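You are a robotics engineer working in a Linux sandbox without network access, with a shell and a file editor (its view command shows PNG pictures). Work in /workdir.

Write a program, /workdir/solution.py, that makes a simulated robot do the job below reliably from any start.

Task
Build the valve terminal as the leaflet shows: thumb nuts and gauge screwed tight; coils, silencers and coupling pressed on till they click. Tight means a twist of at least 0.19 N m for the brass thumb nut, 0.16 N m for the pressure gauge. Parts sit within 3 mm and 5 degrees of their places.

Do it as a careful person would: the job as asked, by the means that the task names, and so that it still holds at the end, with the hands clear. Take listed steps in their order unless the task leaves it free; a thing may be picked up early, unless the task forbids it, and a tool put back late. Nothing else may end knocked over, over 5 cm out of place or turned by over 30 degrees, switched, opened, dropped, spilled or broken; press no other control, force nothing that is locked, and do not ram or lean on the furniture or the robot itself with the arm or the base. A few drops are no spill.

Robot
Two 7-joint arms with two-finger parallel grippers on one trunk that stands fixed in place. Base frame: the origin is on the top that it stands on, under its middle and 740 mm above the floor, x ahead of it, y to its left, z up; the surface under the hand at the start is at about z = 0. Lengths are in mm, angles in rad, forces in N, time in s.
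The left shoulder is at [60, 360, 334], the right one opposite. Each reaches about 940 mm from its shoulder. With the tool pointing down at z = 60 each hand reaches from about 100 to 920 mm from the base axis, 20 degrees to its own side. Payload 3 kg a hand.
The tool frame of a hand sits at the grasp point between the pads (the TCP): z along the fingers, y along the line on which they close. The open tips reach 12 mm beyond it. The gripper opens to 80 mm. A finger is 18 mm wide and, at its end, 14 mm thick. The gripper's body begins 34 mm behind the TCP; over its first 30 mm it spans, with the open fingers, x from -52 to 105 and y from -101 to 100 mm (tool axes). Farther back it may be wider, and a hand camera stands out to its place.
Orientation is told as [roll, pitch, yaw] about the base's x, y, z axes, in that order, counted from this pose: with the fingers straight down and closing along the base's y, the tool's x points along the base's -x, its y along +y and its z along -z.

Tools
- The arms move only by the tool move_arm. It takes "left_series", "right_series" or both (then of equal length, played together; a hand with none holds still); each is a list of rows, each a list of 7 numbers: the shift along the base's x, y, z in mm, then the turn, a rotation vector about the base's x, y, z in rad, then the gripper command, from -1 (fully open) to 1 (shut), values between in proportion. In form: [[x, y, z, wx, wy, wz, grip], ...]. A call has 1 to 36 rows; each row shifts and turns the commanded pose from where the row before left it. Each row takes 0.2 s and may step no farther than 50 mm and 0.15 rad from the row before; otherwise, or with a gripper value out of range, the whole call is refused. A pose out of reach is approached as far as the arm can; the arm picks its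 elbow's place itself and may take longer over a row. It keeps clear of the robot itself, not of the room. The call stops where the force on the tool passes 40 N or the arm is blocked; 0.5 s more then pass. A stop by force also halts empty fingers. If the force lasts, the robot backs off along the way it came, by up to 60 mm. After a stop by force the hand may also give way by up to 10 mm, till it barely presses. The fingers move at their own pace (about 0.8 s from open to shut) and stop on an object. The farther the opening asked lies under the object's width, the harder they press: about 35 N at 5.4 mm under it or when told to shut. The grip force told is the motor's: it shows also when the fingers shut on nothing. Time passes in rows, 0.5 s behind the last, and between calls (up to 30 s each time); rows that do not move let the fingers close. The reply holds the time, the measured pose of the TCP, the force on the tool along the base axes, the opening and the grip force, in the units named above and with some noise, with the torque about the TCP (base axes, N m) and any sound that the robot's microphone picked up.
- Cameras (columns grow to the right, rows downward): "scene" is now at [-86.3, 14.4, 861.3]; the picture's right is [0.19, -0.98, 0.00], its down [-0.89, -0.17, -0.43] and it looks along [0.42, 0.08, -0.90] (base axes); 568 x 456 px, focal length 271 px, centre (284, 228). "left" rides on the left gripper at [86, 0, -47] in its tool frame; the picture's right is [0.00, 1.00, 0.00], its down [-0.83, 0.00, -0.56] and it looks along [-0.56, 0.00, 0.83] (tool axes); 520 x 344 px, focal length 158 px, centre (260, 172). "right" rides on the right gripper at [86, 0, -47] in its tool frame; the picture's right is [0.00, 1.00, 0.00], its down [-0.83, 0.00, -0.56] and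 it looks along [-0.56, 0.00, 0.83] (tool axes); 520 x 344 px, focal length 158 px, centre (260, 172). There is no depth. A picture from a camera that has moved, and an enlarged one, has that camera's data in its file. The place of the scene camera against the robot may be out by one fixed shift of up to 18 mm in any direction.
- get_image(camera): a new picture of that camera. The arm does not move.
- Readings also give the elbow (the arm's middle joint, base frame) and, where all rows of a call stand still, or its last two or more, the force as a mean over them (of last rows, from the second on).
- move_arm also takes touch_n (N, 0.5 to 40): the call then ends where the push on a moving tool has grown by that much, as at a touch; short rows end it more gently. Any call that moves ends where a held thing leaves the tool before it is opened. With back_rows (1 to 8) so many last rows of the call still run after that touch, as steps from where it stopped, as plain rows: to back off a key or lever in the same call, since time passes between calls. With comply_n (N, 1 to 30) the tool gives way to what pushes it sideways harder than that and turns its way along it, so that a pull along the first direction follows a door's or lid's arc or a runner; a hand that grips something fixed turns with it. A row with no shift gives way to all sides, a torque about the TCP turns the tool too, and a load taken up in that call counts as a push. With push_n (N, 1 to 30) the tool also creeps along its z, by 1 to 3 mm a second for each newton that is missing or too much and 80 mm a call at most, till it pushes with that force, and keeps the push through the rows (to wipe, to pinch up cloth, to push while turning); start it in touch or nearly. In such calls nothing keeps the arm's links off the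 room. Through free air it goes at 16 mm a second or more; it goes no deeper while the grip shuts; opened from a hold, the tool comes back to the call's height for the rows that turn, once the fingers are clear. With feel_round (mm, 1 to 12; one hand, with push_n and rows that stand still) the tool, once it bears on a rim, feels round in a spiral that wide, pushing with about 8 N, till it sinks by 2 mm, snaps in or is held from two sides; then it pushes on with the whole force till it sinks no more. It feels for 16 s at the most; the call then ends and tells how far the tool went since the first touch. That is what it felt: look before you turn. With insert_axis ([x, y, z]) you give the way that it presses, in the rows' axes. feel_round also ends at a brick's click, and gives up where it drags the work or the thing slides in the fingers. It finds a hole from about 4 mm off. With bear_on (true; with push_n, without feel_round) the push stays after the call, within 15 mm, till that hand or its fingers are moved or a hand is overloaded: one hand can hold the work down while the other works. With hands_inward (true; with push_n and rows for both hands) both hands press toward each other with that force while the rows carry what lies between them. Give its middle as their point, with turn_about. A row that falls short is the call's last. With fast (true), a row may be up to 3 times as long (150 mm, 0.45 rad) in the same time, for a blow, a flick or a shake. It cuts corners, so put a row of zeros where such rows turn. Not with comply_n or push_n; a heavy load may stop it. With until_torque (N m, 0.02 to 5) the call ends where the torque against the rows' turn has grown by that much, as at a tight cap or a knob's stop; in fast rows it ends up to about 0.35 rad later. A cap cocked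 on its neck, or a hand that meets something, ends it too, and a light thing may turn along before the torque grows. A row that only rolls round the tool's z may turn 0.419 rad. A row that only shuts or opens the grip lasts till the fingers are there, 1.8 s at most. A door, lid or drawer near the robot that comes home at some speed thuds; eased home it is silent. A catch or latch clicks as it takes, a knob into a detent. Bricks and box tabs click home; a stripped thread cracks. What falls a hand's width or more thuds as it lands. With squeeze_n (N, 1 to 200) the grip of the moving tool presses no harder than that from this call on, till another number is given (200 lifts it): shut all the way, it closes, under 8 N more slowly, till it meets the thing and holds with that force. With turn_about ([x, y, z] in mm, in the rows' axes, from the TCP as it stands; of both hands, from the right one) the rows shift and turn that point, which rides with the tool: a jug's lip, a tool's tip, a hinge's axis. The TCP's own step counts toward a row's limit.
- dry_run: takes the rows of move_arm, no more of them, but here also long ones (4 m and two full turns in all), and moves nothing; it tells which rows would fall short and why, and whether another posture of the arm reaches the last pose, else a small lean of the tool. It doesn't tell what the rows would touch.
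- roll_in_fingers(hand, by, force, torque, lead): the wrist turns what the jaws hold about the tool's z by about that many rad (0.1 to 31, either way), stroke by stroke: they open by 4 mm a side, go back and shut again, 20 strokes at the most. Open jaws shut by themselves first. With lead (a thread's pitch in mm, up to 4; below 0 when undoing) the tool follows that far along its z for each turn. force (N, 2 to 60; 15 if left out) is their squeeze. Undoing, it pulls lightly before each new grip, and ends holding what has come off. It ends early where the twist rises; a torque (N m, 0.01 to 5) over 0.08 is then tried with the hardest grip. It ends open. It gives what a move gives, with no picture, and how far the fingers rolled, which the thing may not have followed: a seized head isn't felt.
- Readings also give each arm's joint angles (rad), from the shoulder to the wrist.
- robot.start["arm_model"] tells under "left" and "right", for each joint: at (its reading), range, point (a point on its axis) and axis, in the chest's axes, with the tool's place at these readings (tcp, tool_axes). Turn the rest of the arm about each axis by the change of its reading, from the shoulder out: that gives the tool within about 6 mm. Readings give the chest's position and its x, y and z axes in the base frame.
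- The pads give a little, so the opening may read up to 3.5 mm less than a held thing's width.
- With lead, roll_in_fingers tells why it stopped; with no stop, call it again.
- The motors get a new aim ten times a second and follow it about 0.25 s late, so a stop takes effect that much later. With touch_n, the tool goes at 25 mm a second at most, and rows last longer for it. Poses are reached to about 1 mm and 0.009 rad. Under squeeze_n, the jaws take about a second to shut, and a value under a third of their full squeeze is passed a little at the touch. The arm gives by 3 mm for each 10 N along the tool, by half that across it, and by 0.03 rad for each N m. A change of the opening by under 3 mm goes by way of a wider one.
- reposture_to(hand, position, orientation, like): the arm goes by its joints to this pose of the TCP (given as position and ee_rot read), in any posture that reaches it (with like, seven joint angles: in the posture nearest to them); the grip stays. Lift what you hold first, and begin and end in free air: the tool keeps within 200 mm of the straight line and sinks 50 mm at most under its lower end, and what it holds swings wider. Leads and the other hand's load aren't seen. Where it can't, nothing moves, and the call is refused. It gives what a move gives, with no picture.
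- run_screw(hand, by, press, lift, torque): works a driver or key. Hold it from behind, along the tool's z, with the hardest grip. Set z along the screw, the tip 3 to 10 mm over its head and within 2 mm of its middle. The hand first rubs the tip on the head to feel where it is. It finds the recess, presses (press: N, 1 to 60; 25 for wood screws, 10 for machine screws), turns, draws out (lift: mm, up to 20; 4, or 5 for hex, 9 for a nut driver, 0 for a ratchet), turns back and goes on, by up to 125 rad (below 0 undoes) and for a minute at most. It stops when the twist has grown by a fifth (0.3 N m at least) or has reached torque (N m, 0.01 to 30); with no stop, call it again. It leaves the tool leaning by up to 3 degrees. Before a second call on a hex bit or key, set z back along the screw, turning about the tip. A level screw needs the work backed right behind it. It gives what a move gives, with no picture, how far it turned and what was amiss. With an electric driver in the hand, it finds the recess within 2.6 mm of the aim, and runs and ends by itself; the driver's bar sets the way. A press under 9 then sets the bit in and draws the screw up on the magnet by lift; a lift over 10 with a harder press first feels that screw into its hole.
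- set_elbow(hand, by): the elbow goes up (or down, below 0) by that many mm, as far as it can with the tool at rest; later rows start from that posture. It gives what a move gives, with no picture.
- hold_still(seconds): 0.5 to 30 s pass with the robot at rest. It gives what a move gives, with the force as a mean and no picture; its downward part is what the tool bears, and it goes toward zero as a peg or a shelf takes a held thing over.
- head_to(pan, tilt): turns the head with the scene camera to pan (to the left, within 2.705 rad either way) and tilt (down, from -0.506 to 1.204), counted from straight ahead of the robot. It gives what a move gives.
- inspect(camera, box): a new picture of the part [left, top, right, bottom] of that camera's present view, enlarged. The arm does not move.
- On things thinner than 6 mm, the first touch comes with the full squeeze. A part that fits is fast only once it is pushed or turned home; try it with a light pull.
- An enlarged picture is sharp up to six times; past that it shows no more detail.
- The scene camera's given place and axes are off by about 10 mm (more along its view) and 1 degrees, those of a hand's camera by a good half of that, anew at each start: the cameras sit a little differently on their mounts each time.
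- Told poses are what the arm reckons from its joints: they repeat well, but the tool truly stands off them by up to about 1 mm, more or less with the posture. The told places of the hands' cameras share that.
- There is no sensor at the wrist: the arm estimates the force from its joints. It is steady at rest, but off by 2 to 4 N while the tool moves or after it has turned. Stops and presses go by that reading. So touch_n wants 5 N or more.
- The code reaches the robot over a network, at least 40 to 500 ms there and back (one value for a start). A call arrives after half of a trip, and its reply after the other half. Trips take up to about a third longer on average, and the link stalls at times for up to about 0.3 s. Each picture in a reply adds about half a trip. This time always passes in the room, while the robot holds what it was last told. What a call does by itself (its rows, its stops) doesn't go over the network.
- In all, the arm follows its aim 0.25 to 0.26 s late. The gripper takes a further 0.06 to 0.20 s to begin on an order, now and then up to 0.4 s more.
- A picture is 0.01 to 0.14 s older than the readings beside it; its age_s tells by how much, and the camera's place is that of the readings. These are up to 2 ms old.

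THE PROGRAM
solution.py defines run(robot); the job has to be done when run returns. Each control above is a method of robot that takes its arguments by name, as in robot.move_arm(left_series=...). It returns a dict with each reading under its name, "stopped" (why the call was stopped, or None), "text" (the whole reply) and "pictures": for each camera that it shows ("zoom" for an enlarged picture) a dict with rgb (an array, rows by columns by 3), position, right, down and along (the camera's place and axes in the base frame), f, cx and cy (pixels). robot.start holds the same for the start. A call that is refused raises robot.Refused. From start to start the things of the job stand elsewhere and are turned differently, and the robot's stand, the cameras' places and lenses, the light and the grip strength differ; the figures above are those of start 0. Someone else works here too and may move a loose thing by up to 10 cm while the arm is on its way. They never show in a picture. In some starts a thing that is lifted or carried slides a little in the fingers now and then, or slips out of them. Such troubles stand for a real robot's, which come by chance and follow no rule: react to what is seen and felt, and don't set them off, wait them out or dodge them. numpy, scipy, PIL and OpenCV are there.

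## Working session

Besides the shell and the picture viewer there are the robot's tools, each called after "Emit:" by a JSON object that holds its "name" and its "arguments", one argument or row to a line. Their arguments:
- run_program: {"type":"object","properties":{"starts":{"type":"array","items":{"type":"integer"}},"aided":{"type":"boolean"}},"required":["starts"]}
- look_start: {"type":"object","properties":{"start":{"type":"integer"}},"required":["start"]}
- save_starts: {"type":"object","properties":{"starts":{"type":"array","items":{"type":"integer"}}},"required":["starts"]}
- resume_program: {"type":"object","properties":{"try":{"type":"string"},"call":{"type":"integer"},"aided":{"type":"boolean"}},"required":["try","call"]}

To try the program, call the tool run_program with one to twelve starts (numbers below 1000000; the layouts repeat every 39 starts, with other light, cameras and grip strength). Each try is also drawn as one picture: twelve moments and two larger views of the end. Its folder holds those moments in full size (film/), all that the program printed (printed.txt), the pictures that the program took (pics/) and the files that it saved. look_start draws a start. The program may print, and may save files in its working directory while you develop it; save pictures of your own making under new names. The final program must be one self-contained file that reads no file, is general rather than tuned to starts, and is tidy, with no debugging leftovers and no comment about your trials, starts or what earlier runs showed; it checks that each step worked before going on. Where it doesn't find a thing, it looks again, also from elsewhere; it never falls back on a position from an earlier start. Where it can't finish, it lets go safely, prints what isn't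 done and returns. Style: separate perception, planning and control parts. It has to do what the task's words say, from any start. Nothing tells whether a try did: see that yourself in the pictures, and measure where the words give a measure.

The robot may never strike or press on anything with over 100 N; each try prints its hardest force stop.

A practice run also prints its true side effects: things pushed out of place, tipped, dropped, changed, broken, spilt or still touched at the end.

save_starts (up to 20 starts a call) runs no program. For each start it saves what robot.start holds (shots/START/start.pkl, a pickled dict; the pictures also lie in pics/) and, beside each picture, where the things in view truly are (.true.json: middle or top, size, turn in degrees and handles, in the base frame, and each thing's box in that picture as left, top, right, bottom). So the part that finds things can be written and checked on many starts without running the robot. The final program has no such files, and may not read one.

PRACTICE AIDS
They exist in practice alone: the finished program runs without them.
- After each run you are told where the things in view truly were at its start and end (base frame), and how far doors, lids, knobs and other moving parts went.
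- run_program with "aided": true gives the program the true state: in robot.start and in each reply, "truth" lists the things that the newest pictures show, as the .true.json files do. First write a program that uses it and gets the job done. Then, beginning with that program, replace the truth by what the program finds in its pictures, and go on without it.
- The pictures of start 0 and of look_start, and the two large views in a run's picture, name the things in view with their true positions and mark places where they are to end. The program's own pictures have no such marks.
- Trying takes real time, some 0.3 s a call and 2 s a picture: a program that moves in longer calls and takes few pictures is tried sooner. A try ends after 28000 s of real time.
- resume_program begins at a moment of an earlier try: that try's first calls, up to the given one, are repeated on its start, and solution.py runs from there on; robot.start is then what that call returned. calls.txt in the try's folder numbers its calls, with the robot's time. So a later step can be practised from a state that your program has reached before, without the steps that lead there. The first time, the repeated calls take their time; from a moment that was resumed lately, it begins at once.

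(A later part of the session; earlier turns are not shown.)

```bash
cd /workdir && wc -l src/*.py && cat src/f_job.py
```

```text
   179 src/a_geometry.py
   162 src/b_things.py
   532 src/c_perception.py
   687 src/d_planning.py
   222 src/e_control.py
   414 src/f_job.py
  2196 total
# ======================================================================================================================
# The job
# ======================================================================================================================

def around(point, reach, height=0.0):
    """The corners of a box on the table round a point."""
    return np.array([*point[:2], height / 2]) + CORNERS * (reach, reach, height / 2)


class Job:
    """Works through the leaflet's steps with one arm at a time, while the other waits at the side."""

    ATTEMPTS = 20

    def __init__(self, robot):
        self.robot, self.scene = robot, Camera(robot, "scene")
        self.arms = {side: Arm(robot, side) for side in SIDES}
        self.arm = self.bench = self.planner = None
        self.aim = self.last_seen = None
        self.thread_left = [step.part.thread for step in STEPS]  # by the count of turns
        self.agenda, self.astray, self.unconfirmed, self.failures = list(agenda()), False, False, 0

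    # Getting to know the bench ----------------------------------------------------------------------------------------

    def overview(self, pan, points):
        self.robot.head_to(pan=pan, tilt=1.2)
        told = camera_pose(self.robot.get_image(camera="scene")["pictures"]["scene"])
        screens = MAST + [each for arm in self.arms.values() for each in arm.links.screens(arm.joints)]
        return self.scene.views(told, points, 4.2, screens)

    def sight_manifold(self):
        """Finds the manifold with the scene camera. Gives it, the head's pan and the views."""
        region = np.array([350, 0, 0]) + CORNERS * (270, 700, 0)
        for pan, yaws in ((0, 3), (0.5, 105), (-0.5, 105)):
            views = self.overview(pan, region)
            manifold = find_manifold(views, region.min(0), region.max(0), 0.03 * np.arange(-yaws, yaws + 1))
            if manifold and manifold.match > 0.5:
                return manifold, pan, views
        raise Mishap("the manifold was not found")

    def calibrate_hand(self, arm, manifold):
        """Finds how a hand's camera sits on its mount. Gives the manifold's pose as that arm measures it, or None."""
        room = Room([Thing(SURROUNDINGS, manifold), usual_leaflet(manifold)])
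        top = carried(manifold, MANIFOLD.solids[0].middle + CORNERS * (80, 125, 14))
        views, sightings = [], []
        for tool in calibration_poses(arm.links, manifold):
            if arm.gets_to(tool, room):
                view, = arm.look(top)
                yaws = bearing(manifold[:3, 0]) + 0.03 * np.arange(-1, 2)
                sighting = find_manifold([view], top.min(0) - 30, top.max(0) + 30, yaws)
                views.append(view)
                if sighting:
                    sightings.append((view, sighting.pose))
        arm.park(room)
        arm.camera.correction, measured = calibrate_closely(views, sightings, manifold) or (np.eye(4), None)
        return measured

    def prepare(self):
        """Parks the arms, calibrates the cameras on the manifold, and takes stock of the bench."""
        for arm in self.arms.values():
            arm.rise(308)
            arm.move(drawn_in(arm.links, arm.aim, 420))
            arm.park(Room([Thing(UNSEEN, pose())]))
        sighting, self.pan, views = self.sight_manifold()
        frames, rough = {}, raised(sighting.pose, -sighting.pose[2, 3])
        for arm in sorted(self.arms.values(), key=lambda arm: arm.links.polar(rough)[0]):
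            frame = self.calibrate_hand(arm, next(iter(frames.values()), rough))
            if frame is not None:
                frames[arm.side] = frame
        if not frames:
            raise Mishap("neither hand's camera made out the manifold")
        self.bench = Bench(frames)
        self.planner = Planner(self.bench)
        self.scene.correction = calibrate(views, [(views[0], sighting.pose)], self.bench.frame, 0.01)[0]
        views = self.overview(self.pan, self.bench.spots)
        behind = around(carried(self.bench.frame, (280, 0, 0)), 280)
        leaflet = find_leaflet(Ground(views, behind.min(0), behind.max(0)), self.bench.frame)
        self.bench.fix(leaflet or usual_leaflet(self.bench.frame))
        self.bench.take_stock(views, self.bench.spots)
        return True

    def use(self, side):
        """Makes one arm, or none, the working one, after parking the one that has worked so far."""
        if self.arm and self.arm.side != side:
            self.arm.park(self.planner.room())
        self.arm = self.arms.get(side)

    def look_over(self, point, heading=0.0):
        """Takes stock round a point with a hand's camera."""
        room, busy = self.planner.room(), self.arm and self.arm.side
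        options = [(cost + (side != busy), side, tool) for side, links in self.planner.arms.items()
                   for cost, tool in itertools.islice(lookouts(links, point * (1, 1, 0), heading, room), 2)]
        self.bench.seen |= norm(self.bench.spots[:, :2] - point[:2], axis=1) < 40
        for _, side, tool in sorted(options, key=lambda option: option[0]):
            self.use(side)
            self.arm.asked = 80.0
            if self.arm.gets_to(tool, room):
                self.bench.take_stock(self.arm.look(around(point, 200, 50), 1.9), around(point, 240))
                return

    def search(self):
        """Looks about ever more widely, pausing after each look. A part that has gone astray is looked for first."""
        if self.astray:
            self.look_over(self.last_seen, heading_of(self.arm.tool))
            self.astray = False
        yield
        if self.last_seen is not None:
            for heading in (PI / 2, -PI / 2):
                self.look_over(self.last_seen, heading)
                yield
            self.use(None)
            self.bench.seen[:] = False
            self.bench.take_stock(self.overview(self.pan, self.bench.spots), self.bench.spots)
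            yield
        for heading in (0.0, PI):
            while (spot := blind_spot(self.bench.spots[~self.bench.seen], self.bench.frame)) is not None:
                self.look_over(spot, heading)
                yield
            self.bench.seen[:] = heading > 0

    # Taking a part ----------------------------------------------------------------------------------------------------

    def choose(self, step, things):
        """A plan for one of the things that the step can use, else for one that is in the way of these."""
        busy, parts = self.arm and self.arm.side, [thing for thing in things if thing.kind in PARTS]
        wanted = [thing for thing in parts if thing.kind is step.part]
        plan = (self.planner.plan(step, list(filter(self.planner.is_urgent, parts)), busy)
                or self.planner.plan(step, wanted, busy) or self.planner.drag(wanted))
        hemmed_in = [thing for thing in self.bench.loose if thing.kind is step.part]
        for reach in (35, 110):
            plan = plan or self.planner.plan(step, [thing for thing in parts if thing.kind is not step.part
                                                    and distance(thing.points(), hemmed_in) < reach], busy)
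        if wanted and not plan:
            self.last_seen = wanted[0].middle
        return plan

    def go_above(self, plan):
        self.use(plan.side)
        self.aim, self.last_seen, self.arm.asked = plan.pick.tool, plan.thing.middle, min(plan.pick.opening, 80.0)
        self.arm.travel(lifted(self.aim, plan.grasp and plan.grasp.load), self.planner.room(), then=[self.aim])

    def approach(self, step):
        """Brings a hand over a part for the step. Gives a plan made from a close look at it, and that look."""
        for _ in self.search():
            for _ in range(4):
                plan = self.choose(step, self.bench.loose)
                if not plan:
                    break
                self.go_above(plan)
                views = self.arm.look(np.vstack([around(plan.thing.middle, 65, 30), plan.thing.points()]))
                plan.thing.match = 0.0
                found = self.bench.take_stock(views, around(plan.thing.middle, 170))
                plan = self.choose(step, [thing for thing in found if norm(thing.middle - plan.thing.middle) < 35])
                if plan and plan.side == self.arm.side:
                    if norm(difference(self.aim, plan.pick.tool)[1]) > 0.15:
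                        self.go_above(plan)
                    return plan, views
        raise LookupError(f"no {step.part.name} was found that the hands can take")

    def drag(self, plan):
        """Presses on a part with the fingertips and draws it over the table."""
        arm, tool = self.arm, plan.pick.tool
        arm.move(lifted(tool), raised(tool, 10))
        arm.settle(raised(tool, 4))
        arm.press(7, 1.4)
        arm.play(between(arm.aim, moved(arm.aim, plan.drag), 5), push_n=7)
        self.bench.loose.remove(plan.thing)
        self.bench.loose.append(Thing(plan.thing.kind, moved(plan.thing.pose, plan.drag)))
        arm.rise()

    def fetch(self, plan, views):
        """Takes up a part, after a last look from just above it."""
        arm, thing = self.arm, plan.thing
        hover = lifted(plan.pick.tool, height=thing.points()[:, 2].max() + 8)
        arm.move(lifted(hover), hover)
        close = arm.look(carried(thing.pose, thing.kind.middle + CORNERS * (thing.kind.size / 2 + 10)))
        latest = fit_pose(close, thing, ON_LEVEL, self.bench.built())
        if latest.match < 0.4 or norm(latest.middle - thing.middle) > 3:
            self.bench.loose.remove(thing)
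            self.astray = True
            raise Mishap(f"the {thing.kind.name} is not where it was seen")
        change = fit_pose(views + close, latest, ON_LEVEL, self.bench.built(), reach=1.5).pose @ inv(thing.pose)
        if not thing.kind.period and thing.tilt() < 0.3:
            change = pose(carried(change, thing.middle) - thing.middle)
        arm.move(change @ hover)
        arm.settle(change @ plan.pick.tool)
        arm.take(plan.grasp._replace(load=squared(as_held(Thing(thing.kind, change @ thing.pose), arm.tool))))
        self.bench.loose.remove(thing)
        self.failures = 0
        arm.rise()

    # Putting it on ----------------------------------------------------------------------------------------------------

    def check_load(self):
        """Looks how the part sits in the fingers."""
        arm, kind = self.arm, self.arm.load.kind
        if not arm.holds():
            raise Mishap(f"the {kind.name} has left the fingers")
        corners = carried(arm.load.pose, kind.middle + CORNERS * (kind.size / 2 + 8))
        load = fit_load(arm.look(carried(arm.tool, corners)), arm.tool, arm.load)
        if load.match > 0.3:
            arm.grasp = arm.grasp._replace(load=load)

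    def carry(self, choose_place, above):
        """Carries the part to just above a place, looking at it on the way and choosing anew if it has slid."""
        arm = self.arm
        for _ in range(3):
            place, load = choose_place(), arm.load
            if place.tool is None:
                return None
            self.aim = place.tool
            arm.travel(lifted(raised(place.tool, above), load), self.planner.room(), [raised(place.tool, above), place.tool])
            arm.move(raised(place.tool, above + 12))
            self.check_load()
            shift, turn = difference(load.pose, arm.load.pose)
            if norm(shift) < 2 and norm(turn) < 0.05:
                place = place._replace(tool=place.tool @ load.pose @ inv(arm.load.pose))
                arm.settle(raised(place.tool, above), arm.load.pose[:3, 3])
                return place
        raise Mishap(f"the {arm.load.kind.name} keeps sliding in the fingers")

    def set_down(self):
        """Sets the part down in a free place, from which it is easier to take."""
        arm = self.arm
        place = self.carry(lambda: self.planner.resting(arm.side, arm.grasp), 5)
        if not place:
            raise Mishap(f"there is no place to set the {arm.load.kind.name} down")
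        arm.press(6, 1.2)
        thing = Thing(arm.load.kind, arm.tool @ arm.load.pose).settled()
        arm.release(place.opening)
        self.bench.loose.append(thing)
        self.planner.detours.append(thing.kind)
        self.last_seen = thing.middle
        arm.rise()

    def insert(self, step):
        """Pushes the part from just above its seat onto it, or onto the beginning of its thread."""
        arm, part = self.arm, step.part

        def short():
            return (arm.tool @ arm.load.pose)[2, 3] - step.seat[2, 3] - part.thread

        engaged = (part.entry - part.thread) / 2
        room_under_tips = carried(arm.tool, finger_corners(arm.opening))[:, 2].min() - MANIFOLD_TOP - 1.5
        if room_under_tips < short() and not part.clicks:
            arm.play(between(arm.aim, raised(arm.aim, -room_under_tips), 1.4), touch_n=6)
            if short() < engaged:
                return
        clicked, before = False, np.inf
        while not clicked and 1 < short() < before - 1:
            before, clicked = short(), arm.press(8, short() / 12 + 0.8, comply_n=3)
        if not clicked and short() > engaged:
            clicked = arm.press(10, 1, feel_round=3)
        for force in (16, 24, 30) if part.clicks else ():
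            if not clicked and short() < engaged:
                clicked = arm.press(force, 1.5, comply_n=3)
        if not clicked and (part.clicks or short() > engaged):
            raise Mishap(f"the {part.name} stays {short():.1f} mm short of its seat")

    def sight_on_seat(self, step):
        """The part as the hand's camera sees it on its seat or on its thread. None if it does not show there."""
        seat, part = self.bench.seat(step, self.arm.side), step.part
        views = self.arm.look(carried(seat, part.middle + CORNERS * (part.size / 2 + 14)))
        return fit_seated(views, Thing(part, seat), [each for each in self.bench.built()
                                                     if each is not self.bench.on_seat(step)])

    def confirm(self, step):
        """Makes sure that the part is on its seat, looking from other sides if need be."""
        arm, seat = self.arm, self.bench.seat(step, self.arm.side)
        self.last_seen, self.astray = seat[:3, 3], True
        arm.rise()
        others = lookouts(arm.links, seat[:3, 3], heading_of(arm.tool) + PI / 2, self.planner.room())
        for _, tool in [(0, arm.aim), *itertools.islice(others, 0, 4, 3)]:
            if (tool is arm.aim or arm.gets_to(tool, self.planner.room())) and self.sight_on_seat(step):
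                self.bench.seated.append(Thing(step.part, raised(seat, step.part.thread)))
                self.astray = self.unconfirmed = False
                return True
        self.unconfirmed = False
        raise Mishap(f"the {step.part.name} is not seen on its seat")

    def put_on(self, step):
        """Gets a part and puts it on. Tells whether it did, or only moved a part to get at it better."""
        if self.unconfirmed:
            return self.confirm(step)
        if not (self.arm and self.arm.grasp):
            plan, views = self.approach(step)
            if not plan.grasp:
                self.drag(plan)
                return False
            self.fetch(plan, views)
        arm, part = self.arm, step.part
        place = arm.load.kind is part and self.failures < 2 and self.carry(
            lambda: self.planner.seating(arm.side, step, arm.grasp), part.entry - part.thread + 5)
        if not place:
            self.set_down()
            return False
        self.insert(step)
        self.unconfirmed = True
        arm.release(place.opening)
        return self.confirm(step)

    # Screwing ---------------------------------------------------------------------------------------------------------

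    def go_to_thread(self, step):
        """Brings open fingers to both sides of the part where it stands on its thread. Gives the way to turn it."""
        stroke, height = self.planner.stroke(step, self.arm and self.arm.side), max(self.thread_left[step.number], 0)
        if not stroke:
            raise LookupError(f"neither hand can turn the {step.part.name}")
        self.use(stroke.side)
        arm, self.aim, self.arm.asked = self.arm, stroke.tool, stroke.opening
        sweep = [moved(stroke.tool, turn=(0, 0, -angle)) for angle in np.linspace(0, stroke.angle, 4)]
        arm.travel(lifted(stroke.tool), self.planner.room(), then=sweep)
        arm.move(raised(stroke.tool, height + 16))
        arm.settle(raised(stroke.tool, height))
        return stroke

    def regrip(self, step, stroke):
        self.arm.regrip(raised(stroke.tool, max(self.thread_left[step.number], 0)), stroke.opening)
        if abs(self.arm.opening - step.part.widths[1]) > 3.5:
            raise Mishap(f"the fingers closed to {self.arm.opening} mm on the {step.part.name}")

    def turn(self, step, angle):
        advance = angle / (2 * PI) * THREAD_PITCH
        self.arm.screw(angle, np.clip(self.thread_left[step.number], 0, advance))
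        self.thread_left[step.number] -= advance

    def tighten(self, step, stroke):
        """Turns the part on till fresh grips keep meeting more than the twist asked. Tells whether they did.

        The pads slip before the thread is harmed. Shutting on the part may ease it, so a turn always comes last.
        """
        firm = 0
        for _ in range(12):
            self.regrip(step, stroke)
            firm = firm + 1 if self.arm.meets(TIGHT[step.part] + 0.05) else max(firm - 1, 0)
            self.turn(step, min(stroke.angle, 1.2))
            if firm == 3:
                return True
        return False

    def screw(self, step, tight):
        """Screws a part down till it nearly bears on its seat, or till it is tight if asked."""
        part, stroke = step.part, self.go_to_thread(step)
        while (turns := self.thread_left[step.number] / THREAD_PITCH + (0.2 if tight else -0.3)) > 0.01:
            self.regrip(step, stroke)
            self.turn(step, min(stroke.angle, 2 * PI * turns))
        firm = tight and self.tighten(step, stroke)
        self.arm.grip(stroke.opening)
        self.arm.rise()
        seen = self.sight_on_seat(step)
        height = max(seen.pose[2, 3] - step.seat[2, 3], 0) if seen else 0
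        self.bench.seated[step.number] = Thing(part, raised(self.bench.seat(step, stroke.side), height))
        if height > 1.5:
            self.thread_left[step.number] = height
            raise Mishap(f"the {part.name} stays {height:.1f} mm over its seat")
        if tight and not firm:
            raise Mishap(f"the twist on the {part.name} does not rise to {TIGHT[part]} N m")
        return True

    # The whole --------------------------------------------------------------------------------------------------------

    def recover(self, mishap):
        """Backs away after a mishap, with open fingers unless they still hold their part."""
        print(f"trying again: {mishap}")
        arm = self.arm
        if not arm:
            return
        if self.aim is not None:
            self.planner.setbacks += [(arm.side, self.aim)] * (1 + isinstance(mishap, OutOfReach))
        self.failures += 1
        if arm.grasp and not arm.holds():
            self.last_seen, self.astray = arm.tool[:3, 3], True
        if arm.asked == 0 and not arm.holds():
            arm.release(arm.opening + 8)
        arm.play(between(arm.aim, lifted(arm.aim, arm.load), 15))

    def persist(self, action, *arguments):
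        """Repeats an action until it tells that it has worked."""
        for _ in range(self.ATTEMPTS):
            try:
                if action(*arguments):
                    return
            except (Mishap, self.robot.Refused) as mishap:
                self.recover(mishap)
        raise LookupError("too many attempts have failed")

    def build(self):
        self.persist(self.prepare)
        while self.agenda:
            work, step = self.agenda[0]
            self.last_seen, self.planner.detours = None, []
            if work == PUT_ON:
                self.persist(self.put_on, step)
            else:
                self.persist(self.screw, step, work == TIGHTEN)
            self.agenda.pop(0)

    def withdraw(self):
        """Sets down what the hand may still hold, and parks the arm."""
        if self.arm and self.arm.grasp:
            self.set_down()
        self.use(None)
        return True


def run(robot):
    job = Job(robot)
    for stage in (job.build, lambda: job.persist(job.withdraw)):
        try:
            stage()
        except (Mishap, LookupError, robot.Refused) as trouble:
            print(f"giving up: {trouble}")
    for work, step in job.agenda:
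        print(f"not done: {work} the {step.part.name}")
```

```bash
cd /workdir && cat src/e_control.py
```

```text
# ======================================================================================================================
# Control
# ======================================================================================================================

class Mishap(Exception):
    """Something did not go as it was meant to."""


class OutOfReach(Mishap):
    """An arm cannot get to a pose, though it touches nothing."""


class Camera:
    """One of the robot's cameras. Its correction leads from the pose that it tells to its true one."""

    def __init__(self, robot, name):
        picture = robot.start["pictures"][name]
        self.robot, self.name, self.correction = robot, name, np.eye(4)
        self.focal, self.centre = picture["f"], np.array([picture["cx"], picture["cy"]])
        self.size = np.array(np.shape(picture["rgb"])[1::-1])

    def views(self, told, points, zoom, screens):
        """Pictures, enlarged about so many times or more, that together show the points."""
        local = carried(inv(told @ self.correction), points)
        pixels = np.clip(self.centre + self.focal * local[:, :2] / np.maximum(local[:, 2:], 1), 0, self.size)
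        low, span = pixels.min(0), np.ptp(pixels, axis=0)
        counts = np.maximum(np.ceil(span * zoom / self.size), 1).astype(int)
        half = self.size * np.clip(np.max((span / counts + 4) / self.size), 1 / 6, 1) / 2
        views = []
        for index in np.ndindex(*counts):
            middle = np.clip(low + (np.array(index) + 0.5) * span / counts, half, self.size - half)
            reply = self.robot.inspect(camera=self.name, box=[round(x) for x in (*(middle - half), *(middle + half))])
            views.append(View(reply["pictures"]["zoom"], self.correction, screens))
        return views


class Arm:
    """One arm with its gripper and its camera."""

    NOTCH = np.array([1, 1, 1, 0.0087, 0.0087, 0.0087])  # the finest shifts and turns that the arm makes

    def __init__(self, robot, side):
        self.robot, self.side, self.links, self.camera = robot, side, Kinematics(side), Camera(robot, side)
        self.read(robot.start)
        self.mount = inv(self.tool) @ camera_pose(robot.start["pictures"][side])
        self.aim, self.asked, self.grasp = self.tool, 80.0, None

    @property
    def load(self):
        return self.grasp.load if self.grasp else None

    def read(self, reply):
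        turn = Rotation.from_euler("xyz", reply[self.side + "_ee_rot"]).as_rotvec()
        self.tool = pose(reply[self.side + "_position"], turn) @ tool_pose((0, 0, 0), 0)
        self.joints, self.opening = np.array(reply[self.side + "_joint angles"]), reply[self.side + "_opening"]
        return reply

    def look(self, points, zoom=1.0):
        screens = [(fingers(self.opening) + HAND_BODY[:1], self.tool)]
        return self.camera.views(self.tool @ self.mount, points, zoom, screens)

    def rows(self, tools, openings=()):
        """The rows that lead through the poses, rounded as the robot does, but so that the errors don't add up."""
        totals = np.cumsum([np.concatenate(difference(a, b)) for a, b in zip([self.aim, *tools], tools)], 0)
        steps = np.diff(np.c_[totals[:, :3].round(1), totals[:, 3:].round(3)], axis=0, prepend=0)
        return np.c_[steps, 1 - np.r_[openings, [self.asked] * (len(tools) - len(openings))] / 40].tolist()

    def play(self, tools, openings=(), **options):
        """One call of move_arm. Its rows count from the aim, the pose that was last commanded."""
        reply = self.read(self.robot.move_arm(**{self.side + "_series": self.rows(tools, openings)}, **options))
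        self.aim = self.tool if reply["stopped"] or "push_n" in options else tools[-1]
        return reply

    def follow(self, tools, **options):
        """Goes through closely spaced poses in free air, where the tool stays within a notch of its aim."""
        while tools:
            tools = [each for a, b in zip([self.aim, *tools], tools) for each in between(a, b, 49, 0.147)]
            chunk, tools = tools[:36], tools[36:]
            reply = self.play(chunk, **options)
            shift, turn = difference(self.tool, chunk[-1])
            self.check(reply["stopped"])
            self.aim = moved(self.tool, *np.clip([*shift, *turn], -self.NOTCH, self.NOTCH).reshape(2, 3))
            if norm(shift) > 12 or norm(turn) > 0.06:
                raise OutOfReach(f"the {self.side} arm fell short of {chunk[-1][:3, 3].round()}")

    def check(self, stopped):
        if stopped:
            raise Mishap(f"the {self.side} arm was stopped: {stopped}")

    def move(self, *goals):
        """Goes straight through poses in free air, leaning the tool where the arm needs that."""
        tools = through(self.aim, goals, 30)
        traced = self.links.trace(self.joints, tools, self.load)
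        self.follow(traced.tools if traced else tools)

    def settle(self, goal, point=(0, 0, 0)):
        """Goes to a pose slowly, and then notch by notch till a point in the tool's frame is as near as can be.

        It stops at a touch. That also clears the reading of the force of the error that it gathers on long ways.
        """
        self.follow(between(self.aim, goal, 4), touch_n=8)
        for _ in range(3):
            miss = np.r_[carried(goal, point) - carried(self.tool, point), difference(self.tool, goal)[1]] / self.NOTCH
            steps = np.where(np.abs(miss) > 0.64, np.round(miss) + 0.15 * np.sign(miss), 0) * self.NOTCH
            if not steps.any():
                break
            self.follow([moved(self.tool, steps[:3], steps[3:])], touch_n=8)

    def rise(self, height=CLEAR_HEIGHT):
        """Goes straight up, gently at first, till it clears a height or as far as it can."""
        goal = lifted(self.aim, self.load, height)
        way = goal[2, 3] - self.aim[2, 3]
        if way > 8:
            with contextlib.suppress(OutOfReach):
                self.move(*(raised(self.aim, step) for step in (4, 15) if step < way), goal)

    def grip(self, opening):
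        """Opens or shuts the fingers. A stop by force halts them, so they are told again after one."""
        self.asked = min(opening, 80.0)
        for _ in range(3):
            if not self.play([self.aim])["stopped"]:
                break

    def holds(self):
        return self.grasp is not None and -3.5 < self.opening - self.grasp.width < 2.5

    def take(self, grasp):
        self.grip(0)
        self.grasp = grasp
        if not self.holds():
            raise Mishap(f"the fingers closed to {self.opening} mm instead of {grasp.width} mm")

    def release(self, opening):
        self.grasp = None
        self.grip(opening)

    def press(self, force, seconds, **options):
        """Presses straight down with a force, creeping on till it meets something. Tells whether it clicked."""
        text = self.play([self.aim] * min(int(seconds / 0.2) + 1, 36), push_n=force, insert_axis=[0, 0, -1], **options)["text"]
        return any(line.startswith("heard") and ("snap" in line or "click" in line) for line in text.splitlines())

    def rolled(self, angle, sink=0.0, pace=0.41):
        count = int(abs(angle) / pace) + 1
        return [moved(self.aim, (0, 0, -sink * k / count), (0, 0, angle * k / count)) for k in range(1, count + 1)]

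    def screw(self, angle, sink):
        """Turns what the fingers hold down its thread."""
        self.check(self.play(self.rolled(-angle, sink))["stopped"])

    def meets(self, torque):
        """Whether a slow turn meets a torque at once. Over a longer turn the arm's reading wanders too much to tell."""
        before = heading_of(self.tool)
        stopped = self.play(self.rolled(-0.19, pace=0.1), until_torque=torque)["stopped"]
        if stopped and "torque" not in stopped:
            self.check(stopped)
        return bool(stopped) and wrapped(before - heading_of(self.tool)) < 0.14

    def regrip(self, goal, opening):
        """Opens the fingers, turns the tool back to a pose against the way of screwing, and shuts them."""
        self.asked = 0.0
        tools = [self.aim, *self.rolled(wrapped(heading_of(goal) - heading_of(self.aim) - 2) + 2), goal]
        self.check(self.play([*tools, goal], [opening] * len(tools))["stopped"])

    def reaches(self, tools):
        samples = [tools[k] for k in np.unique(np.linspace(0, len(tools) - 1, 36).round().astype(int))]
        try:
            return "every row is in reach" in self.robot.dry_run(**{self.side + "_series": self.rows(samples)})["text"]
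        except self.robot.Refused:
            return False

    def swing(self, goal, room, then):
        """Goes to a pose by rows, if there is a free way from the present posture. Tells whether it did."""
        ways = routes(self.links, self.joints, self.tool, goal, then, room, max(self.opening, self.asked), self.load)
        for tools, onward in itertools.islice(ways, 3):
            if self.reaches(tools + onward):
                with contextlib.suppress(OutOfReach):
                    self.follow(tools)
                    return True
                break
        return False

    def hop(self, start, end, splits=3):
        """Goes by the joints from one posture to a near one, in ever shorter hops where the robot finds no way."""
        tool = self.links.chain(end)[0] @ tool_pose((0, 0, 0), 0)
        angles = Rotation.from_matrix(tool[:3, :3]).as_euler("xyz")
        try:
            reply = self.read(self.robot.reposture_to(hand=self.side, position=tool[:3, 3].tolist(),
                                                      orientation=angles.tolist(), like=end.tolist()))
        except self.robot.Refused:
            middle = (start + end) / 2
            return splits > 0 and self.hop(start, middle, splits - 1) and self.hop(middle, end, splits - 1)
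        self.aim = self.tool
        self.check(reply["stopped"])
        return True

    def reposture(self, joints, room):
        """Goes to a posture by the joints, if there is a free way. Tells whether it did."""
        for _ in range(2):
            way = joint_route(self.links, self.joints, joints, room, self.opening, self.load)
            if not way:
                break
            if all(map(self.hop, [self.joints, *way], way)):
                return True
        return False

    def gets_to(self, goal, room, then=()):
        """Tries to go to a pose in free air, in a posture from which it gets on through the poses that come then."""
        self.rise()
        nearby = abs(self.links.polar(goal)[1] - self.links.polar(self.tool)[1]) < 1.6
        if nearby and lowest(self.tool, self.load) > CLEAR_HEIGHT - 12 and self.swing(goal, room, then):
            return True
        return any(self.reposture(joints, room) and self.swing(goal, room, then)
                   for joints in itertools.islice(self.links.arrivals(self.joints, goal, then, self.load), 4))

    def travel(self, goal, room, then):
        if not self.gets_to(goal, room, then):
            raise OutOfReach(f"the {self.side} arm finds no way to {goal[:3, 3].round()}")

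    def park(self, room):
        self.rise()
        if not self.reposture(PARKED, room):
            self.travel(self.links.chain(PARKED)[0], room, ())
```

```bash
cd /workdir && cat src/d_planning.py | head -420
```

```text
# ======================================================================================================================
# Planning
# ======================================================================================================================

SIDES = {"right": -1, "left": 1}
SHOULDERS = {side: np.array([60.0, 360 * sign, 334]) for side, sign in SIDES.items()}
JOINT_LOW = np.array([-2.862, -1.728, -2.862, 0.47, -2.862, -0.576, -3.648])
JOINT_HIGH = np.array([2.862, 1.728, 2.862, 3.0, 2.862, 3.124, 2.077])
# Out at the side and back, where an arm is least in the way of the other one and of the scene camera.
PARKED = np.array([-2.6, -0.3, 0.3, 2.4, 0.1, 1.04, -0.06])
UPPER_ARM, FOREARM, WRIST = np.array([82.5, 0, 316]), np.array([-82.5, 0, 384]), np.array([-88.0, 0, 207])
# Balls that fill the links of the right arm: the joint in whose frame each is given, its middle and its radius.
LINK_BALLS = np.array(
    [(0, 0, y, z, 56) for y, z in ((0, -150), (-15, -110), (-40, -65), (-74, 0), (-20, 0))]
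    + [(1, 0, y, z, 56) for y, z in ((20, 0), (74, 0), (40, 65), (15, 110), (0, 150), (0, 195), (0, 235))]
    + [(2, 40, 25, 275, 56), (2, 82, 55, 316, 57), (3, 0, -55, 0, 57), (3, 0, 0, 0, 55), (3, -42, -25, 42, 56)]
    + [(4, 0, y, z, radius) for y, z, radius in ((0, -300, 56), (0, -260, 56), (0, -215, 56), (45, -175, 42),
                                                 (80, -125, 28), (88, -85, 28), (90, -45, 34), (84, 0, 45), (45, 0, 45))]
    + [(5, 0, -8, 0, 50), (5, -45, 0, 0, 48)] + [(5, -88, 0, z, 45) for z in (-36, 0, 45, 85)], float)
PILLARS = (((60, -360), 74), ((60, 360), 74), ((0, 0), 50))  # where the arms' columns and the mast stand; their radii
BERTH = 23.0  # the distance that the robot keeps between its own parts
CLEAR_HEIGHT = 102.0  # above everything on the manifold and round it
TURNINGS = ((0, 1), (0.4, 1), (0, 0.6))  # the shares of a way during which the tool may turn
RANDOM = np.random.default_rng(0)
PUT_ON, RUN_DOWN, TIGHTEN = "put on", "run down", "tighten"


def agenda():
    """The work in its order. One nut alone would lever the bar up, so it is tightened only when both are down."""
    first_nut, second_nut = (step for step in STEPS if step.part is NUT)
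    for step in STEPS:
        yield PUT_ON, step
        if step is first_nut:
            yield RUN_DOWN, step
        elif step.part.thread:
            yield from ((TIGHTEN, each) for each in ((step, first_nut, step) if step is second_nut else (step,)))


def tool_pose(position, heading, lean=0.0):
    """The tool pointing down, its camera looking toward the heading; with a lean its body goes that way."""
    return pose(position, (0, 0, heading)) @ pose(turn=(0, lean + PI, 0))


def heading_of(tool):
    return bearing(tool[:3, 1]) - PI / 2


def about(axis, angles):
    """Rotation matrices about y (axis 1) or z (axis 2)."""
    first, second = (axis + 1) % 3, (axis + 2) % 3
    matrix = np.zeros((*np.shape(angles), 3, 3))
    matrix[..., axis, axis] = 1
    matrix[..., first, first] = matrix[..., second, second] = np.cos(angles)
    matrix[..., second, first] = np.sin(angles)
    matrix[..., first, second] = -matrix[..., second, first]
    return matrix


def rod(start, end, radius):
    """A cylinder between two points, as solids and their pose."""
    way = unit(end - start)
    turn = unit(np.cross((0, 0, 1), way) + 1e-7) * angle_between(way, (0, 0, 1))
    return [cylinder(radius, (0, norm(end - start)))], pose(start, turn)


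# The fixed parts of the robot, with the berth that it keeps from them.
MAST = [rod(np.zeros(3), np.array([-160.0, 0, 835]), 18 + BERTH),
        ([cylinder(50, (0, 88)), box((-110, 70), (-28, 28), (88, 108))], pose())]
COLUMNS = [([cylinder(80 + BERTH, (0, 160)), cylinder(56 + BERTH, (0, 410)), box((-177, 0), (-93, 93), (0, 123))],
            pose(shoulder * (1, 1, 0))) for shoulder in SHOULDERS.values()]


def trunk_gap(points, radii=0.0):
    """How much nearer some points, or balls round them, may come to the fixed parts of the robot."""
    if np.min(points[:, 0] - radii) > 200:
        return np.inf
    return min((gaps(solids, carried(inv(frame), points)) - radii).min() for solids, frame in MAST + COLUMNS)


def elbow_height(joints):
    """How far the elbow is over the shoulder."""
    return np.cos(joints[..., 1]) * UPPER_ARM[2] - np.sin(joints[..., 1]) * np.cos(joints[..., 2]) * UPPER_ARM[0]


def awkwardness(joints):
    """It grows as joints near their stops, as the arm twists, as the elbow drops, and as the arm stretches."""
    return (2 * np.maximum(0.5 - np.minimum(joints - JOINT_LOW, JOINT_HIGH - joints), 0).sum(-1)
            + np.abs(joints) @ (0.05, 0, 0.2, 0, 0.5, 0, 0.1) + np.maximum(150 - elbow_height(joints), 0) / 60
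            + 3 * np.maximum(1.2 - joints[..., 3], 0))


# Poses of the tool along a way, and the joint angles at each.
Trace = namedtuple("Trace", "tools postures")


class Kinematics:
    """The links of one arm. The left one is the right one's mirror image."""

    def __init__(self, side):
        self.side, self.shoulder = side, SHOULDERS[side]
        self.mirror = np.diag([1.0, -SIDES[side], 1])

    def frames(self, joints):
        """The axes of each joint's frame, which are mirrored in the left arm, and their origins."""
        turns = self.mirror @ list(itertools.accumulate(map(about, (2, 1) * 4, joints), np.matmul))
        elbow = self.shoulder + turns[2] @ UPPER_ARM
        wrist = elbow + turns[3] @ FOREARM
        return turns, np.array([self.shoulder] * 3 + [elbow, wrist, wrist, wrist + turns[5] @ WRIST])

    def chain(self, joints):
        """The tool's pose, and a point on each joint's axis and that axis."""
        turns, points = self.frames(joints)
        tool = pose(points[6])
        tool[:3, :3] = turns[6] @ self.mirror
        return tool, points, turns[range(7), :, (2, 1, 2, 1, 2, 1, 2)] * self.mirror[1, 1]

    def balls(self, joints):
        """The balls that fill the links, and then points all over the gripper: middle and radius of each."""
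        turns, points = self.frames(joints)
        joint = LINK_BALLS[:, 0].astype(int)
        links = points[joint] + np.einsum("nij,nj->ni", turns[joint], LINK_BALLS[:, 1:4])
        gripper = points[6] + GRIPPER_POINTS @ turns[6].T
        return np.c_[links, LINK_BALLS[:, 4]], np.c_[gripper, np.zeros(len(gripper))]

    def screens(self, joints):
        """The links as they stand in a camera's way."""
        tool, points, axes = self.chain(joints)
        shoulder, elbow, wrist = points[2:5]
        foot = shoulder * (1, 1, 0)
        return [rod(foot, shoulder, 76), ([box((-160, 25), (-92, 92), (0, 12))], pose(foot)),
                rod(shoulder - 135 * axes[1], shoulder + 135 * axes[1], 66), rod(shoulder, elbow, 90),
                rod(elbow - 115 * axes[3], elbow + 115 * axes[3], 66), rod(elbow, wrist, 95),
                rod(wrist, carried(tool, (0, 0, -207)), 70)]

    def elbow_room(self, joints):
        """How much nearer the arm may come to the trunk, to the other arm when that is parked, and to itself."""
        links, gripper = self.balls(joints)
        outer = np.vstack([links[14:], gripper])
        pairs = (outer, PARKED_BESIDE[self.side]), (outer[7:], links[:12]), (gripper, links[12:24])
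        return min(trunk_gap(outer[:, :3], outer[:, 3]),
                   *((cdist(a[:, :3], b[:, :3]) - a[:, 3:] - b[:, 3]).min() - BERTH for a, b in pairs))

    def postures(self, tool):
        """Joint angles that give a pose, and how awkward each posture is; the easiest first."""
        last = np.arange(JOINT_LOW[6], JOINT_HIGH[6], 0.04)
        hand = self.mirror @ tool[:3, :3] @ self.mirror @ about(2, -last)
        wrist = self.mirror @ (tool[:3, 3] - self.shoulder) - hand @ WRIST
        upper, fore = norm(UPPER_ARM), norm(FOREARM)
        bends = np.arctan2(UPPER_ARM[0], UPPER_ARM[2]) - np.arctan2(FOREARM[0], FOREARM[2])
        found = []
        with np.errstate(invalid="ignore"):
            q4 = np.arccos((np.sum(wrist ** 2, 1) - upper ** 2 - fore ** 2) / (2 * upper * fore)) + bends
            in_forearm, in_hand = FOREARM + about(1, -q4) @ UPPER_ARM, np.einsum("nij,ni->nj", hand, wrist)
            spread = np.arccos(in_forearm[:, 2] / np.hypot(in_hand[:, 0], in_hand[:, 2]))
            for wrist_sign in (1, -1):
                q6 = wrapped(wrist_sign * spread - np.arctan2(in_hand[:, 0], in_hand[:, 2]))
                q5 = wrapped(bearing(in_forearm.T) - bearing(np.einsum("nij,nj->in", about(1, q6), in_hand)))
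                arm = hand @ about(1, -q6) @ about(2, -q5) @ about(1, -q4)
                for sign in (1, -1):
                    found.append(np.c_[bearing(sign * arm[:, :, 2].T), sign * np.arccos(arm[:, 2, 2]),
                                       np.arctan2(sign * arm[:, 2, 1], -sign * arm[:, 2, 0]), q4, q5, q6, last]
                                 [wrist[:, 2] > -200])
            joints = np.vstack(found)
            joints = joints[(np.minimum(joints - JOINT_LOW, JOINT_HIGH - joints).min(1) > 0.08)
                            & (elbow_height(joints) > -40)]
        costs = awkwardness(joints)
        return joints[np.argsort(costs)], np.sort(costs)

    def strain(self, tool):
        """How awkward the easiest posture is at a pose, and how near that lies to either arm's column."""
        crowding = max(320 - norm(tool[:2, 3] - self.shoulder[:2] * (1, -1)), 0) / 40
        cramping = 2 * ramp(self.polar(tool)[0], 350, 320)
        return min(self.postures(raised(tool, 20) if cramping else tool)[1], default=np.inf) + crowding + cramping

    def solve(self, joints, goal):
        """The posture that gives a pose with the least motion of the joints. None if the arm falls short."""
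        low, high = JOINT_LOW + 0.02, JOINT_HIGH - 0.02
        before = np.inf
        for _ in range(30):
            tool, points, axes = self.chain(joints)
            shift, turn = difference(tool, goal)
            miss = np.r_[shift / 300, turn]
            if norm(miss) < 0.005:
                return joints
            if norm(miss) > 0.97 * before:
                break
            before = norm(miss)
            slopes, free = np.vstack([np.cross(axes, tool[:3, 3] - points).T / 300, axes.T]), np.ones(7, bool)
            for _ in range(2):
                step = (slopes * free).T @ np.linalg.solve(slopes * free @ slopes.T + 1e-3 * np.eye(6), miss)
                free &= ((joints > low) | (step > 0)) & ((joints < high) | (step < 0))
            joints = np.clip(joints + step / max(1, np.abs(step).max() / 0.15), low, high)
        return None

    def trace(self, joints, tools, load, then=()):
        """The poses as the arm can follow them, and go straight on through those that come then. None if it can't.

        Near its column the elbow and the wrist come to their stops. The tool is leaned as far as it takes to spare
        them, without hanging lower for it, except at the poses that come then.
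        """
        stages, lean, traced = [(tool, 0.6) for tool in tools], 0.0, Trace([], [])
        least = min(self.elbow_room(joints) - 1, 0)
        for start, end in zip([tools[-1], *then], then):
            stages += [(tool, 0.6) for tool in between(start, end)[:-1]] + [(end, 0)]
        for tool, give in stages:
            axis, spare = self.chain(joints)[2][5], 0.09 if give else 0.04
            for lean in np.arange(max(lean - 0.12, 0), give, 0.06) if give else (0,):
                goal = lifted(moved(tool, turn=lean * axis), load, lowest(tool, load)) if lean else tool
                found = self.solve(joints, goal)
                if found is not None and min(JOINT_HIGH[3] - found[3], found[5] - JOINT_LOW[5]) > spare:
                    break
            else:
                return None
            if self.elbow_room(found) < least:
                return None
            joints = found
            traced.tools.append(goal)
            traced.postures.append(joints)
        return traced

    def arrivals(self, joints, goal, then, load):
        """Unlike postures at the goal from which the arm gets on through the poses that come then, the best first."""
        first, tried = (then or [goal])[0], []
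        postures, costs = self.postures(first)
        postures = postures[np.argsort(costs + 0.1 * norm(postures - joints, axis=1))]
        elbow_room = functools.cache(lambda k: self.elbow_room(postures[k]))
        for least, (k, posture) in itertools.product((14, 2), enumerate(postures)):
            if all(norm(posture - other) > 0.7 for other in tried) and elbow_room(k) > least:
                tried.append(posture)
                upward = self.trace(posture, between(first, goal, 30), load)
                if upward and self.trace(upward.postures[-1], upward.tools[-1:], load, then):
                    yield upward.postures[-1]

    def polar(self, tool):
        """Radius and bearing of the tool about the arm's column."""
        offset = tool[:2, 3] - self.shoulder[:2]
        return norm(offset), bearing(offset)

    def place(self, radius, azimuth, z):
        return self.shoulder * (1, 1, 0) + radius * level(azimuth) + (0, 0, z)


PARKED_BESIDE = {side: Kinematics(other).balls(PARKED)[0][:17] for side, other in itertools.permutations(SIDES)}


class Room:
    """What the hand has to keep clear of: the table, the robot's pillars and the given things."""

    def __init__(self, things):
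        self.points = np.vstack([thing.points() for thing in things] + [np.zeros((0, 3))])

    def near(self, point, radius, above=-1.0):
        room = Room([])
        room.points = self.points[(norm(self.points[:, :2] - point[:2], axis=1) < radius) & (self.points[:, 2] > above)]
        return room

    def gap(self, solids, frame):
        """The distance of solids from the things, counted up to 30 mm."""
        points = carried(inv(frame), self.points)
        low = np.min([solid.middle - solid.half for solid in solids], 0) - 30
        high = np.max([solid.middle + solid.half for solid in solids], 0) + 30
        return gaps(solids, points[((points > low) & (points < high)).all(1)]).min(initial=30.0)

    def clearance(self, tool, opening, load=None):
        """The distance of the hand, and of the load that it holds, from the things.

        It is below zero also where they are in the table or too near the robot.
        """
        body, tips = carried(tool, HAND_POINTS), carried(tool, finger_corners(opening))
        if min(body[:, 2].min() - 1, tips[:, 2].min()) < 0.7:
            return -1.0
        clearance, spare = self.gap(HAND_BODY + fingers(opening), tool), trunk_gap(np.vstack([body, tips]))
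        if load:
            clearance = min(clearance, self.gap(load.kind.solids, tool @ load.pose))
            spare = min(spare, trunk_gap(carried(tool, load.points()[::7])) + BERTH / 2)
        return min(clearance, spare / 2 + 5) if spare > 0 else -1.0

    def is_free(self, tools, opening, load, margin=8.0):
        return all(self.near(tool[:3, 3], 330, 60).clearance(tool, opening, load) > margin for tool in tools)


def extent(load):
    """Points all over the open hand and its load, in the tool's frame."""
    return np.vstack([HAND_POINTS, OPEN_FINGERS] + ([load.points()] if load else []))


def lowest(tool, load):
    return carried(tool, extent(load))[:, 2].min()


def lifted(tool, load=None, height=CLEAR_HEIGHT):
    """The pose straight above at which the hand and its load hang no lower than a height."""
    return raised(tool, max(height - lowest(tool, load), 0))


def through(start, tools, step=45.0):
    """Closely spaced poses on the straight ways from the start through some poses."""
    return [each for a, b in zip([start, *tools], tools) for each in between(a, b, step)]


def route(arm, start, goal, turn, bulge=0.0, rise=0.0, turning=(0, 1)):
    """Poses that swing round the arm's column from start to goal while the tool turns about the vertical.

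    The way bulges outward and rises by so much in its middle; the tool turns during the given share of it.
    """
    (first, begin), (last, end) = arm.polar(start), arm.polar(goal)
    leaning = difference(start, moved(goal, turn=(0, 0, -turn)))[1]
    length = np.hypot((end - begin) * max(first, last), last - first) + abs(goal[2, 3] - start[2, 3])
    count = int(max((length + 3 * abs(bulge) + 3 * rise) / 45,
                    (abs(turn) + norm(leaning)) / 0.14 / (turning[1] - turning[0]))) + 1
    tools = []
    for share in np.arange(1, count + 1) / count:
        hump, turned = min(3 * share, 1, 3 - 3 * share), ramp(share, *turning)
        tool = spin(turn * turned) @ pose(turn=leaning * turned) @ start
        tool[:3, 3] = arm.place(first + (last - first) * share + bulge * hump, begin + (end - begin) * share,
                                start[2, 3] + (goal[2, 3] - start[2, 3]) * share + rise * hump)
        tools.append(tool)
    return tools


def routes(arm, joints, start, goal, then, room, opening, load):
    """Free ways to the goal that the arm can follow from its posture, each with the way on through what comes then."""
    shortest, tolerable = wrapped(heading_of(goal) - heading_of(start)), arm.strain(goal) + 2
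    for turn in (shortest, shortest - np.copysign(2 * PI, shortest)):
        ways = (route(arm, start, goal, turn, bulge, rise, turning)
                for rise in (0, 130) for bulge in (0, -70, 70, -150, 150) for turning in TURNINGS)
        for tools in itertools.islice((way for way in ways if room.is_free(way[:-1], opening, load)), 4):
            traced = arm.trace(joints, tools, load, then)
            if traced and awkwardness(traced.postures[len(tools) - 1]) < tolerable and room.is_free(
                    [leaned for tool, leaned in zip(tools[:-1], traced.tools) if leaned is not tool], opening, load, 4):
                yield traced.tools[:len(tools)], traced.tools[len(tools):]


def joint_route(arm, start, end, room, opening, load):
    """Postures through which the joints can go evenly from one posture to another. None if no free way is found.

    Branches are grown at random from both ends until two of them can be joined.
    """
    ends = [arm.chain(joints)[0] for joints in (start, end)]
    floor = min(70, *(lowest(tool, load) - 1 for tool in ends))
    margin = np.clip(min(room.clearance(tool, opening, load) for tool in ends) - 2, 0, 12)
    least = min(10, *(arm.elbow_room(joints) - 1 for joints in (start, end)))
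    reach, tall = max(560, *(arm.polar(tool)[0] + 30 for tool in ends)), room.near(arm.shoulder, 1000, 100)

    def is_free(joints):
        tool, (_, _, shoulder, elbow, wrist, _, _), _ = arm.chain(joints)
        if lowest(tool, load) < floor or arm.polar(tool)[0] > reach or tool[2, 3] > 650 or min(elbow[2], wrist[2]) < 150:
            return False
        solids, frame = rod(shoulder, elbow, 70)
        return (gaps(solids, carried(inv(frame) @ tool, extent(load))).min() > 0
                and arm.elbow_room(joints) > least
                and room.near(tool[:3, 3], 330, floor - 15).clearance(tool, opening, load) > margin
                and tall.gap(*rod(elbow, wrist, 70)) > 0)

    def steps(a, b, size):
        return list(np.linspace(a, b, int(np.abs(b - a).max() / size) + 2)[1:])

    def joined(a, b):
        postures = steps(a, b, 0.06 if floor == 70 else 0.015)
        return all(map(is_free, postures[::-5] + postures))

    def nearest(tree, joints):
        return min(tree, key=lambda branch: norm(branch[-1] - joints))

    trees = [[start]], [[end]]
    for attempt in range(400):
        target = RANDOM.uniform(JOINT_LOW + 0.15, JOINT_HIGH - 0.15) if attempt else start
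        branch = nearest(trees[attempt % 2], target)
        tip = branch[-1] + unit(target - branch[-1]) * RANDOM.uniform(0.2, 1)
        if joined(branch[-1], tip):
            trees[attempt % 2].append(branch + [tip])
            first, second = (nearest(tree, tip) for tree in trees)
            if joined(first[-1], second[-1]):
                way, rest = [start], first[1:] + second[::-1]
                while rest:
                    skip = next(k for k in reversed(range(len(rest))) if k == 0 or joined(way[-1], rest[k]))
                    way, rest = way + steps(way[-1], rest[skip], 1.0), rest[skip + 1:]
                return way[1:]
    return None


def drawn_in(arm, tool, radius):
    """The tool shifted toward the arm's column till it is within a radius of it."""
    present, azimuth = arm.polar(tool)
    return moved(tool, min(radius - present, 0) * level(azimuth))


# A way to hold a thing: the tool's pose, the width that the fingers have to span and the one that they close to, the
# thing in the tool's frame, and its cost.
Grasp = namedtuple("Grasp", "tool span width load cost")
# A pose of the tool at which it takes or leaves a thing, the opening of the fingers there, and the cost of both.
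Visit = namedtuple("Visit", "cost tool opening")


def as_held(thing, tool):
    """The thing in the tool's frame. A round thing's own turn tells nothing, so its y is laid along the tool's."""
    frame = inv(tool) @ thing.pose
    if thing.kind.period == 0:
        frame = frame @ spin(bearing(frame[1, :2]) - PI / 2)
    return Thing(thing.kind, frame, thing.match)


def squared(load):
    """The load as the closing pads leave it: midway between them, and square to them."""
    across = max((sign * load.pose[:3, axis] for axis in (0, 1) for sign in (-1, 1)), key=lambda way: way[1])
    frame = moved(load.pose, turn=np.cross(across, (0, 1, 0)), about=(0, 0, 0))
    return Thing(load.kind, moved(frame, (0, -frame[1, 3], 0)), load.match)


def skew(load):
    """The angle by which the tool leans against the axis of its load."""
    return angle_between(load.pose[:3, 2], (0, 0, -1))


def grasps(thing, leans=(0,), dodges=((0, 0),)):
    """Ways to take a thing with the tool leaning by the given angles. The pads close level, or nearly so.

    A dodge is a twist, with which the pads close askew to long sides and turn them square, and a shift off the middle.
    """
    part, upright = thing.kind, thing.tilt() < 0.3
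```

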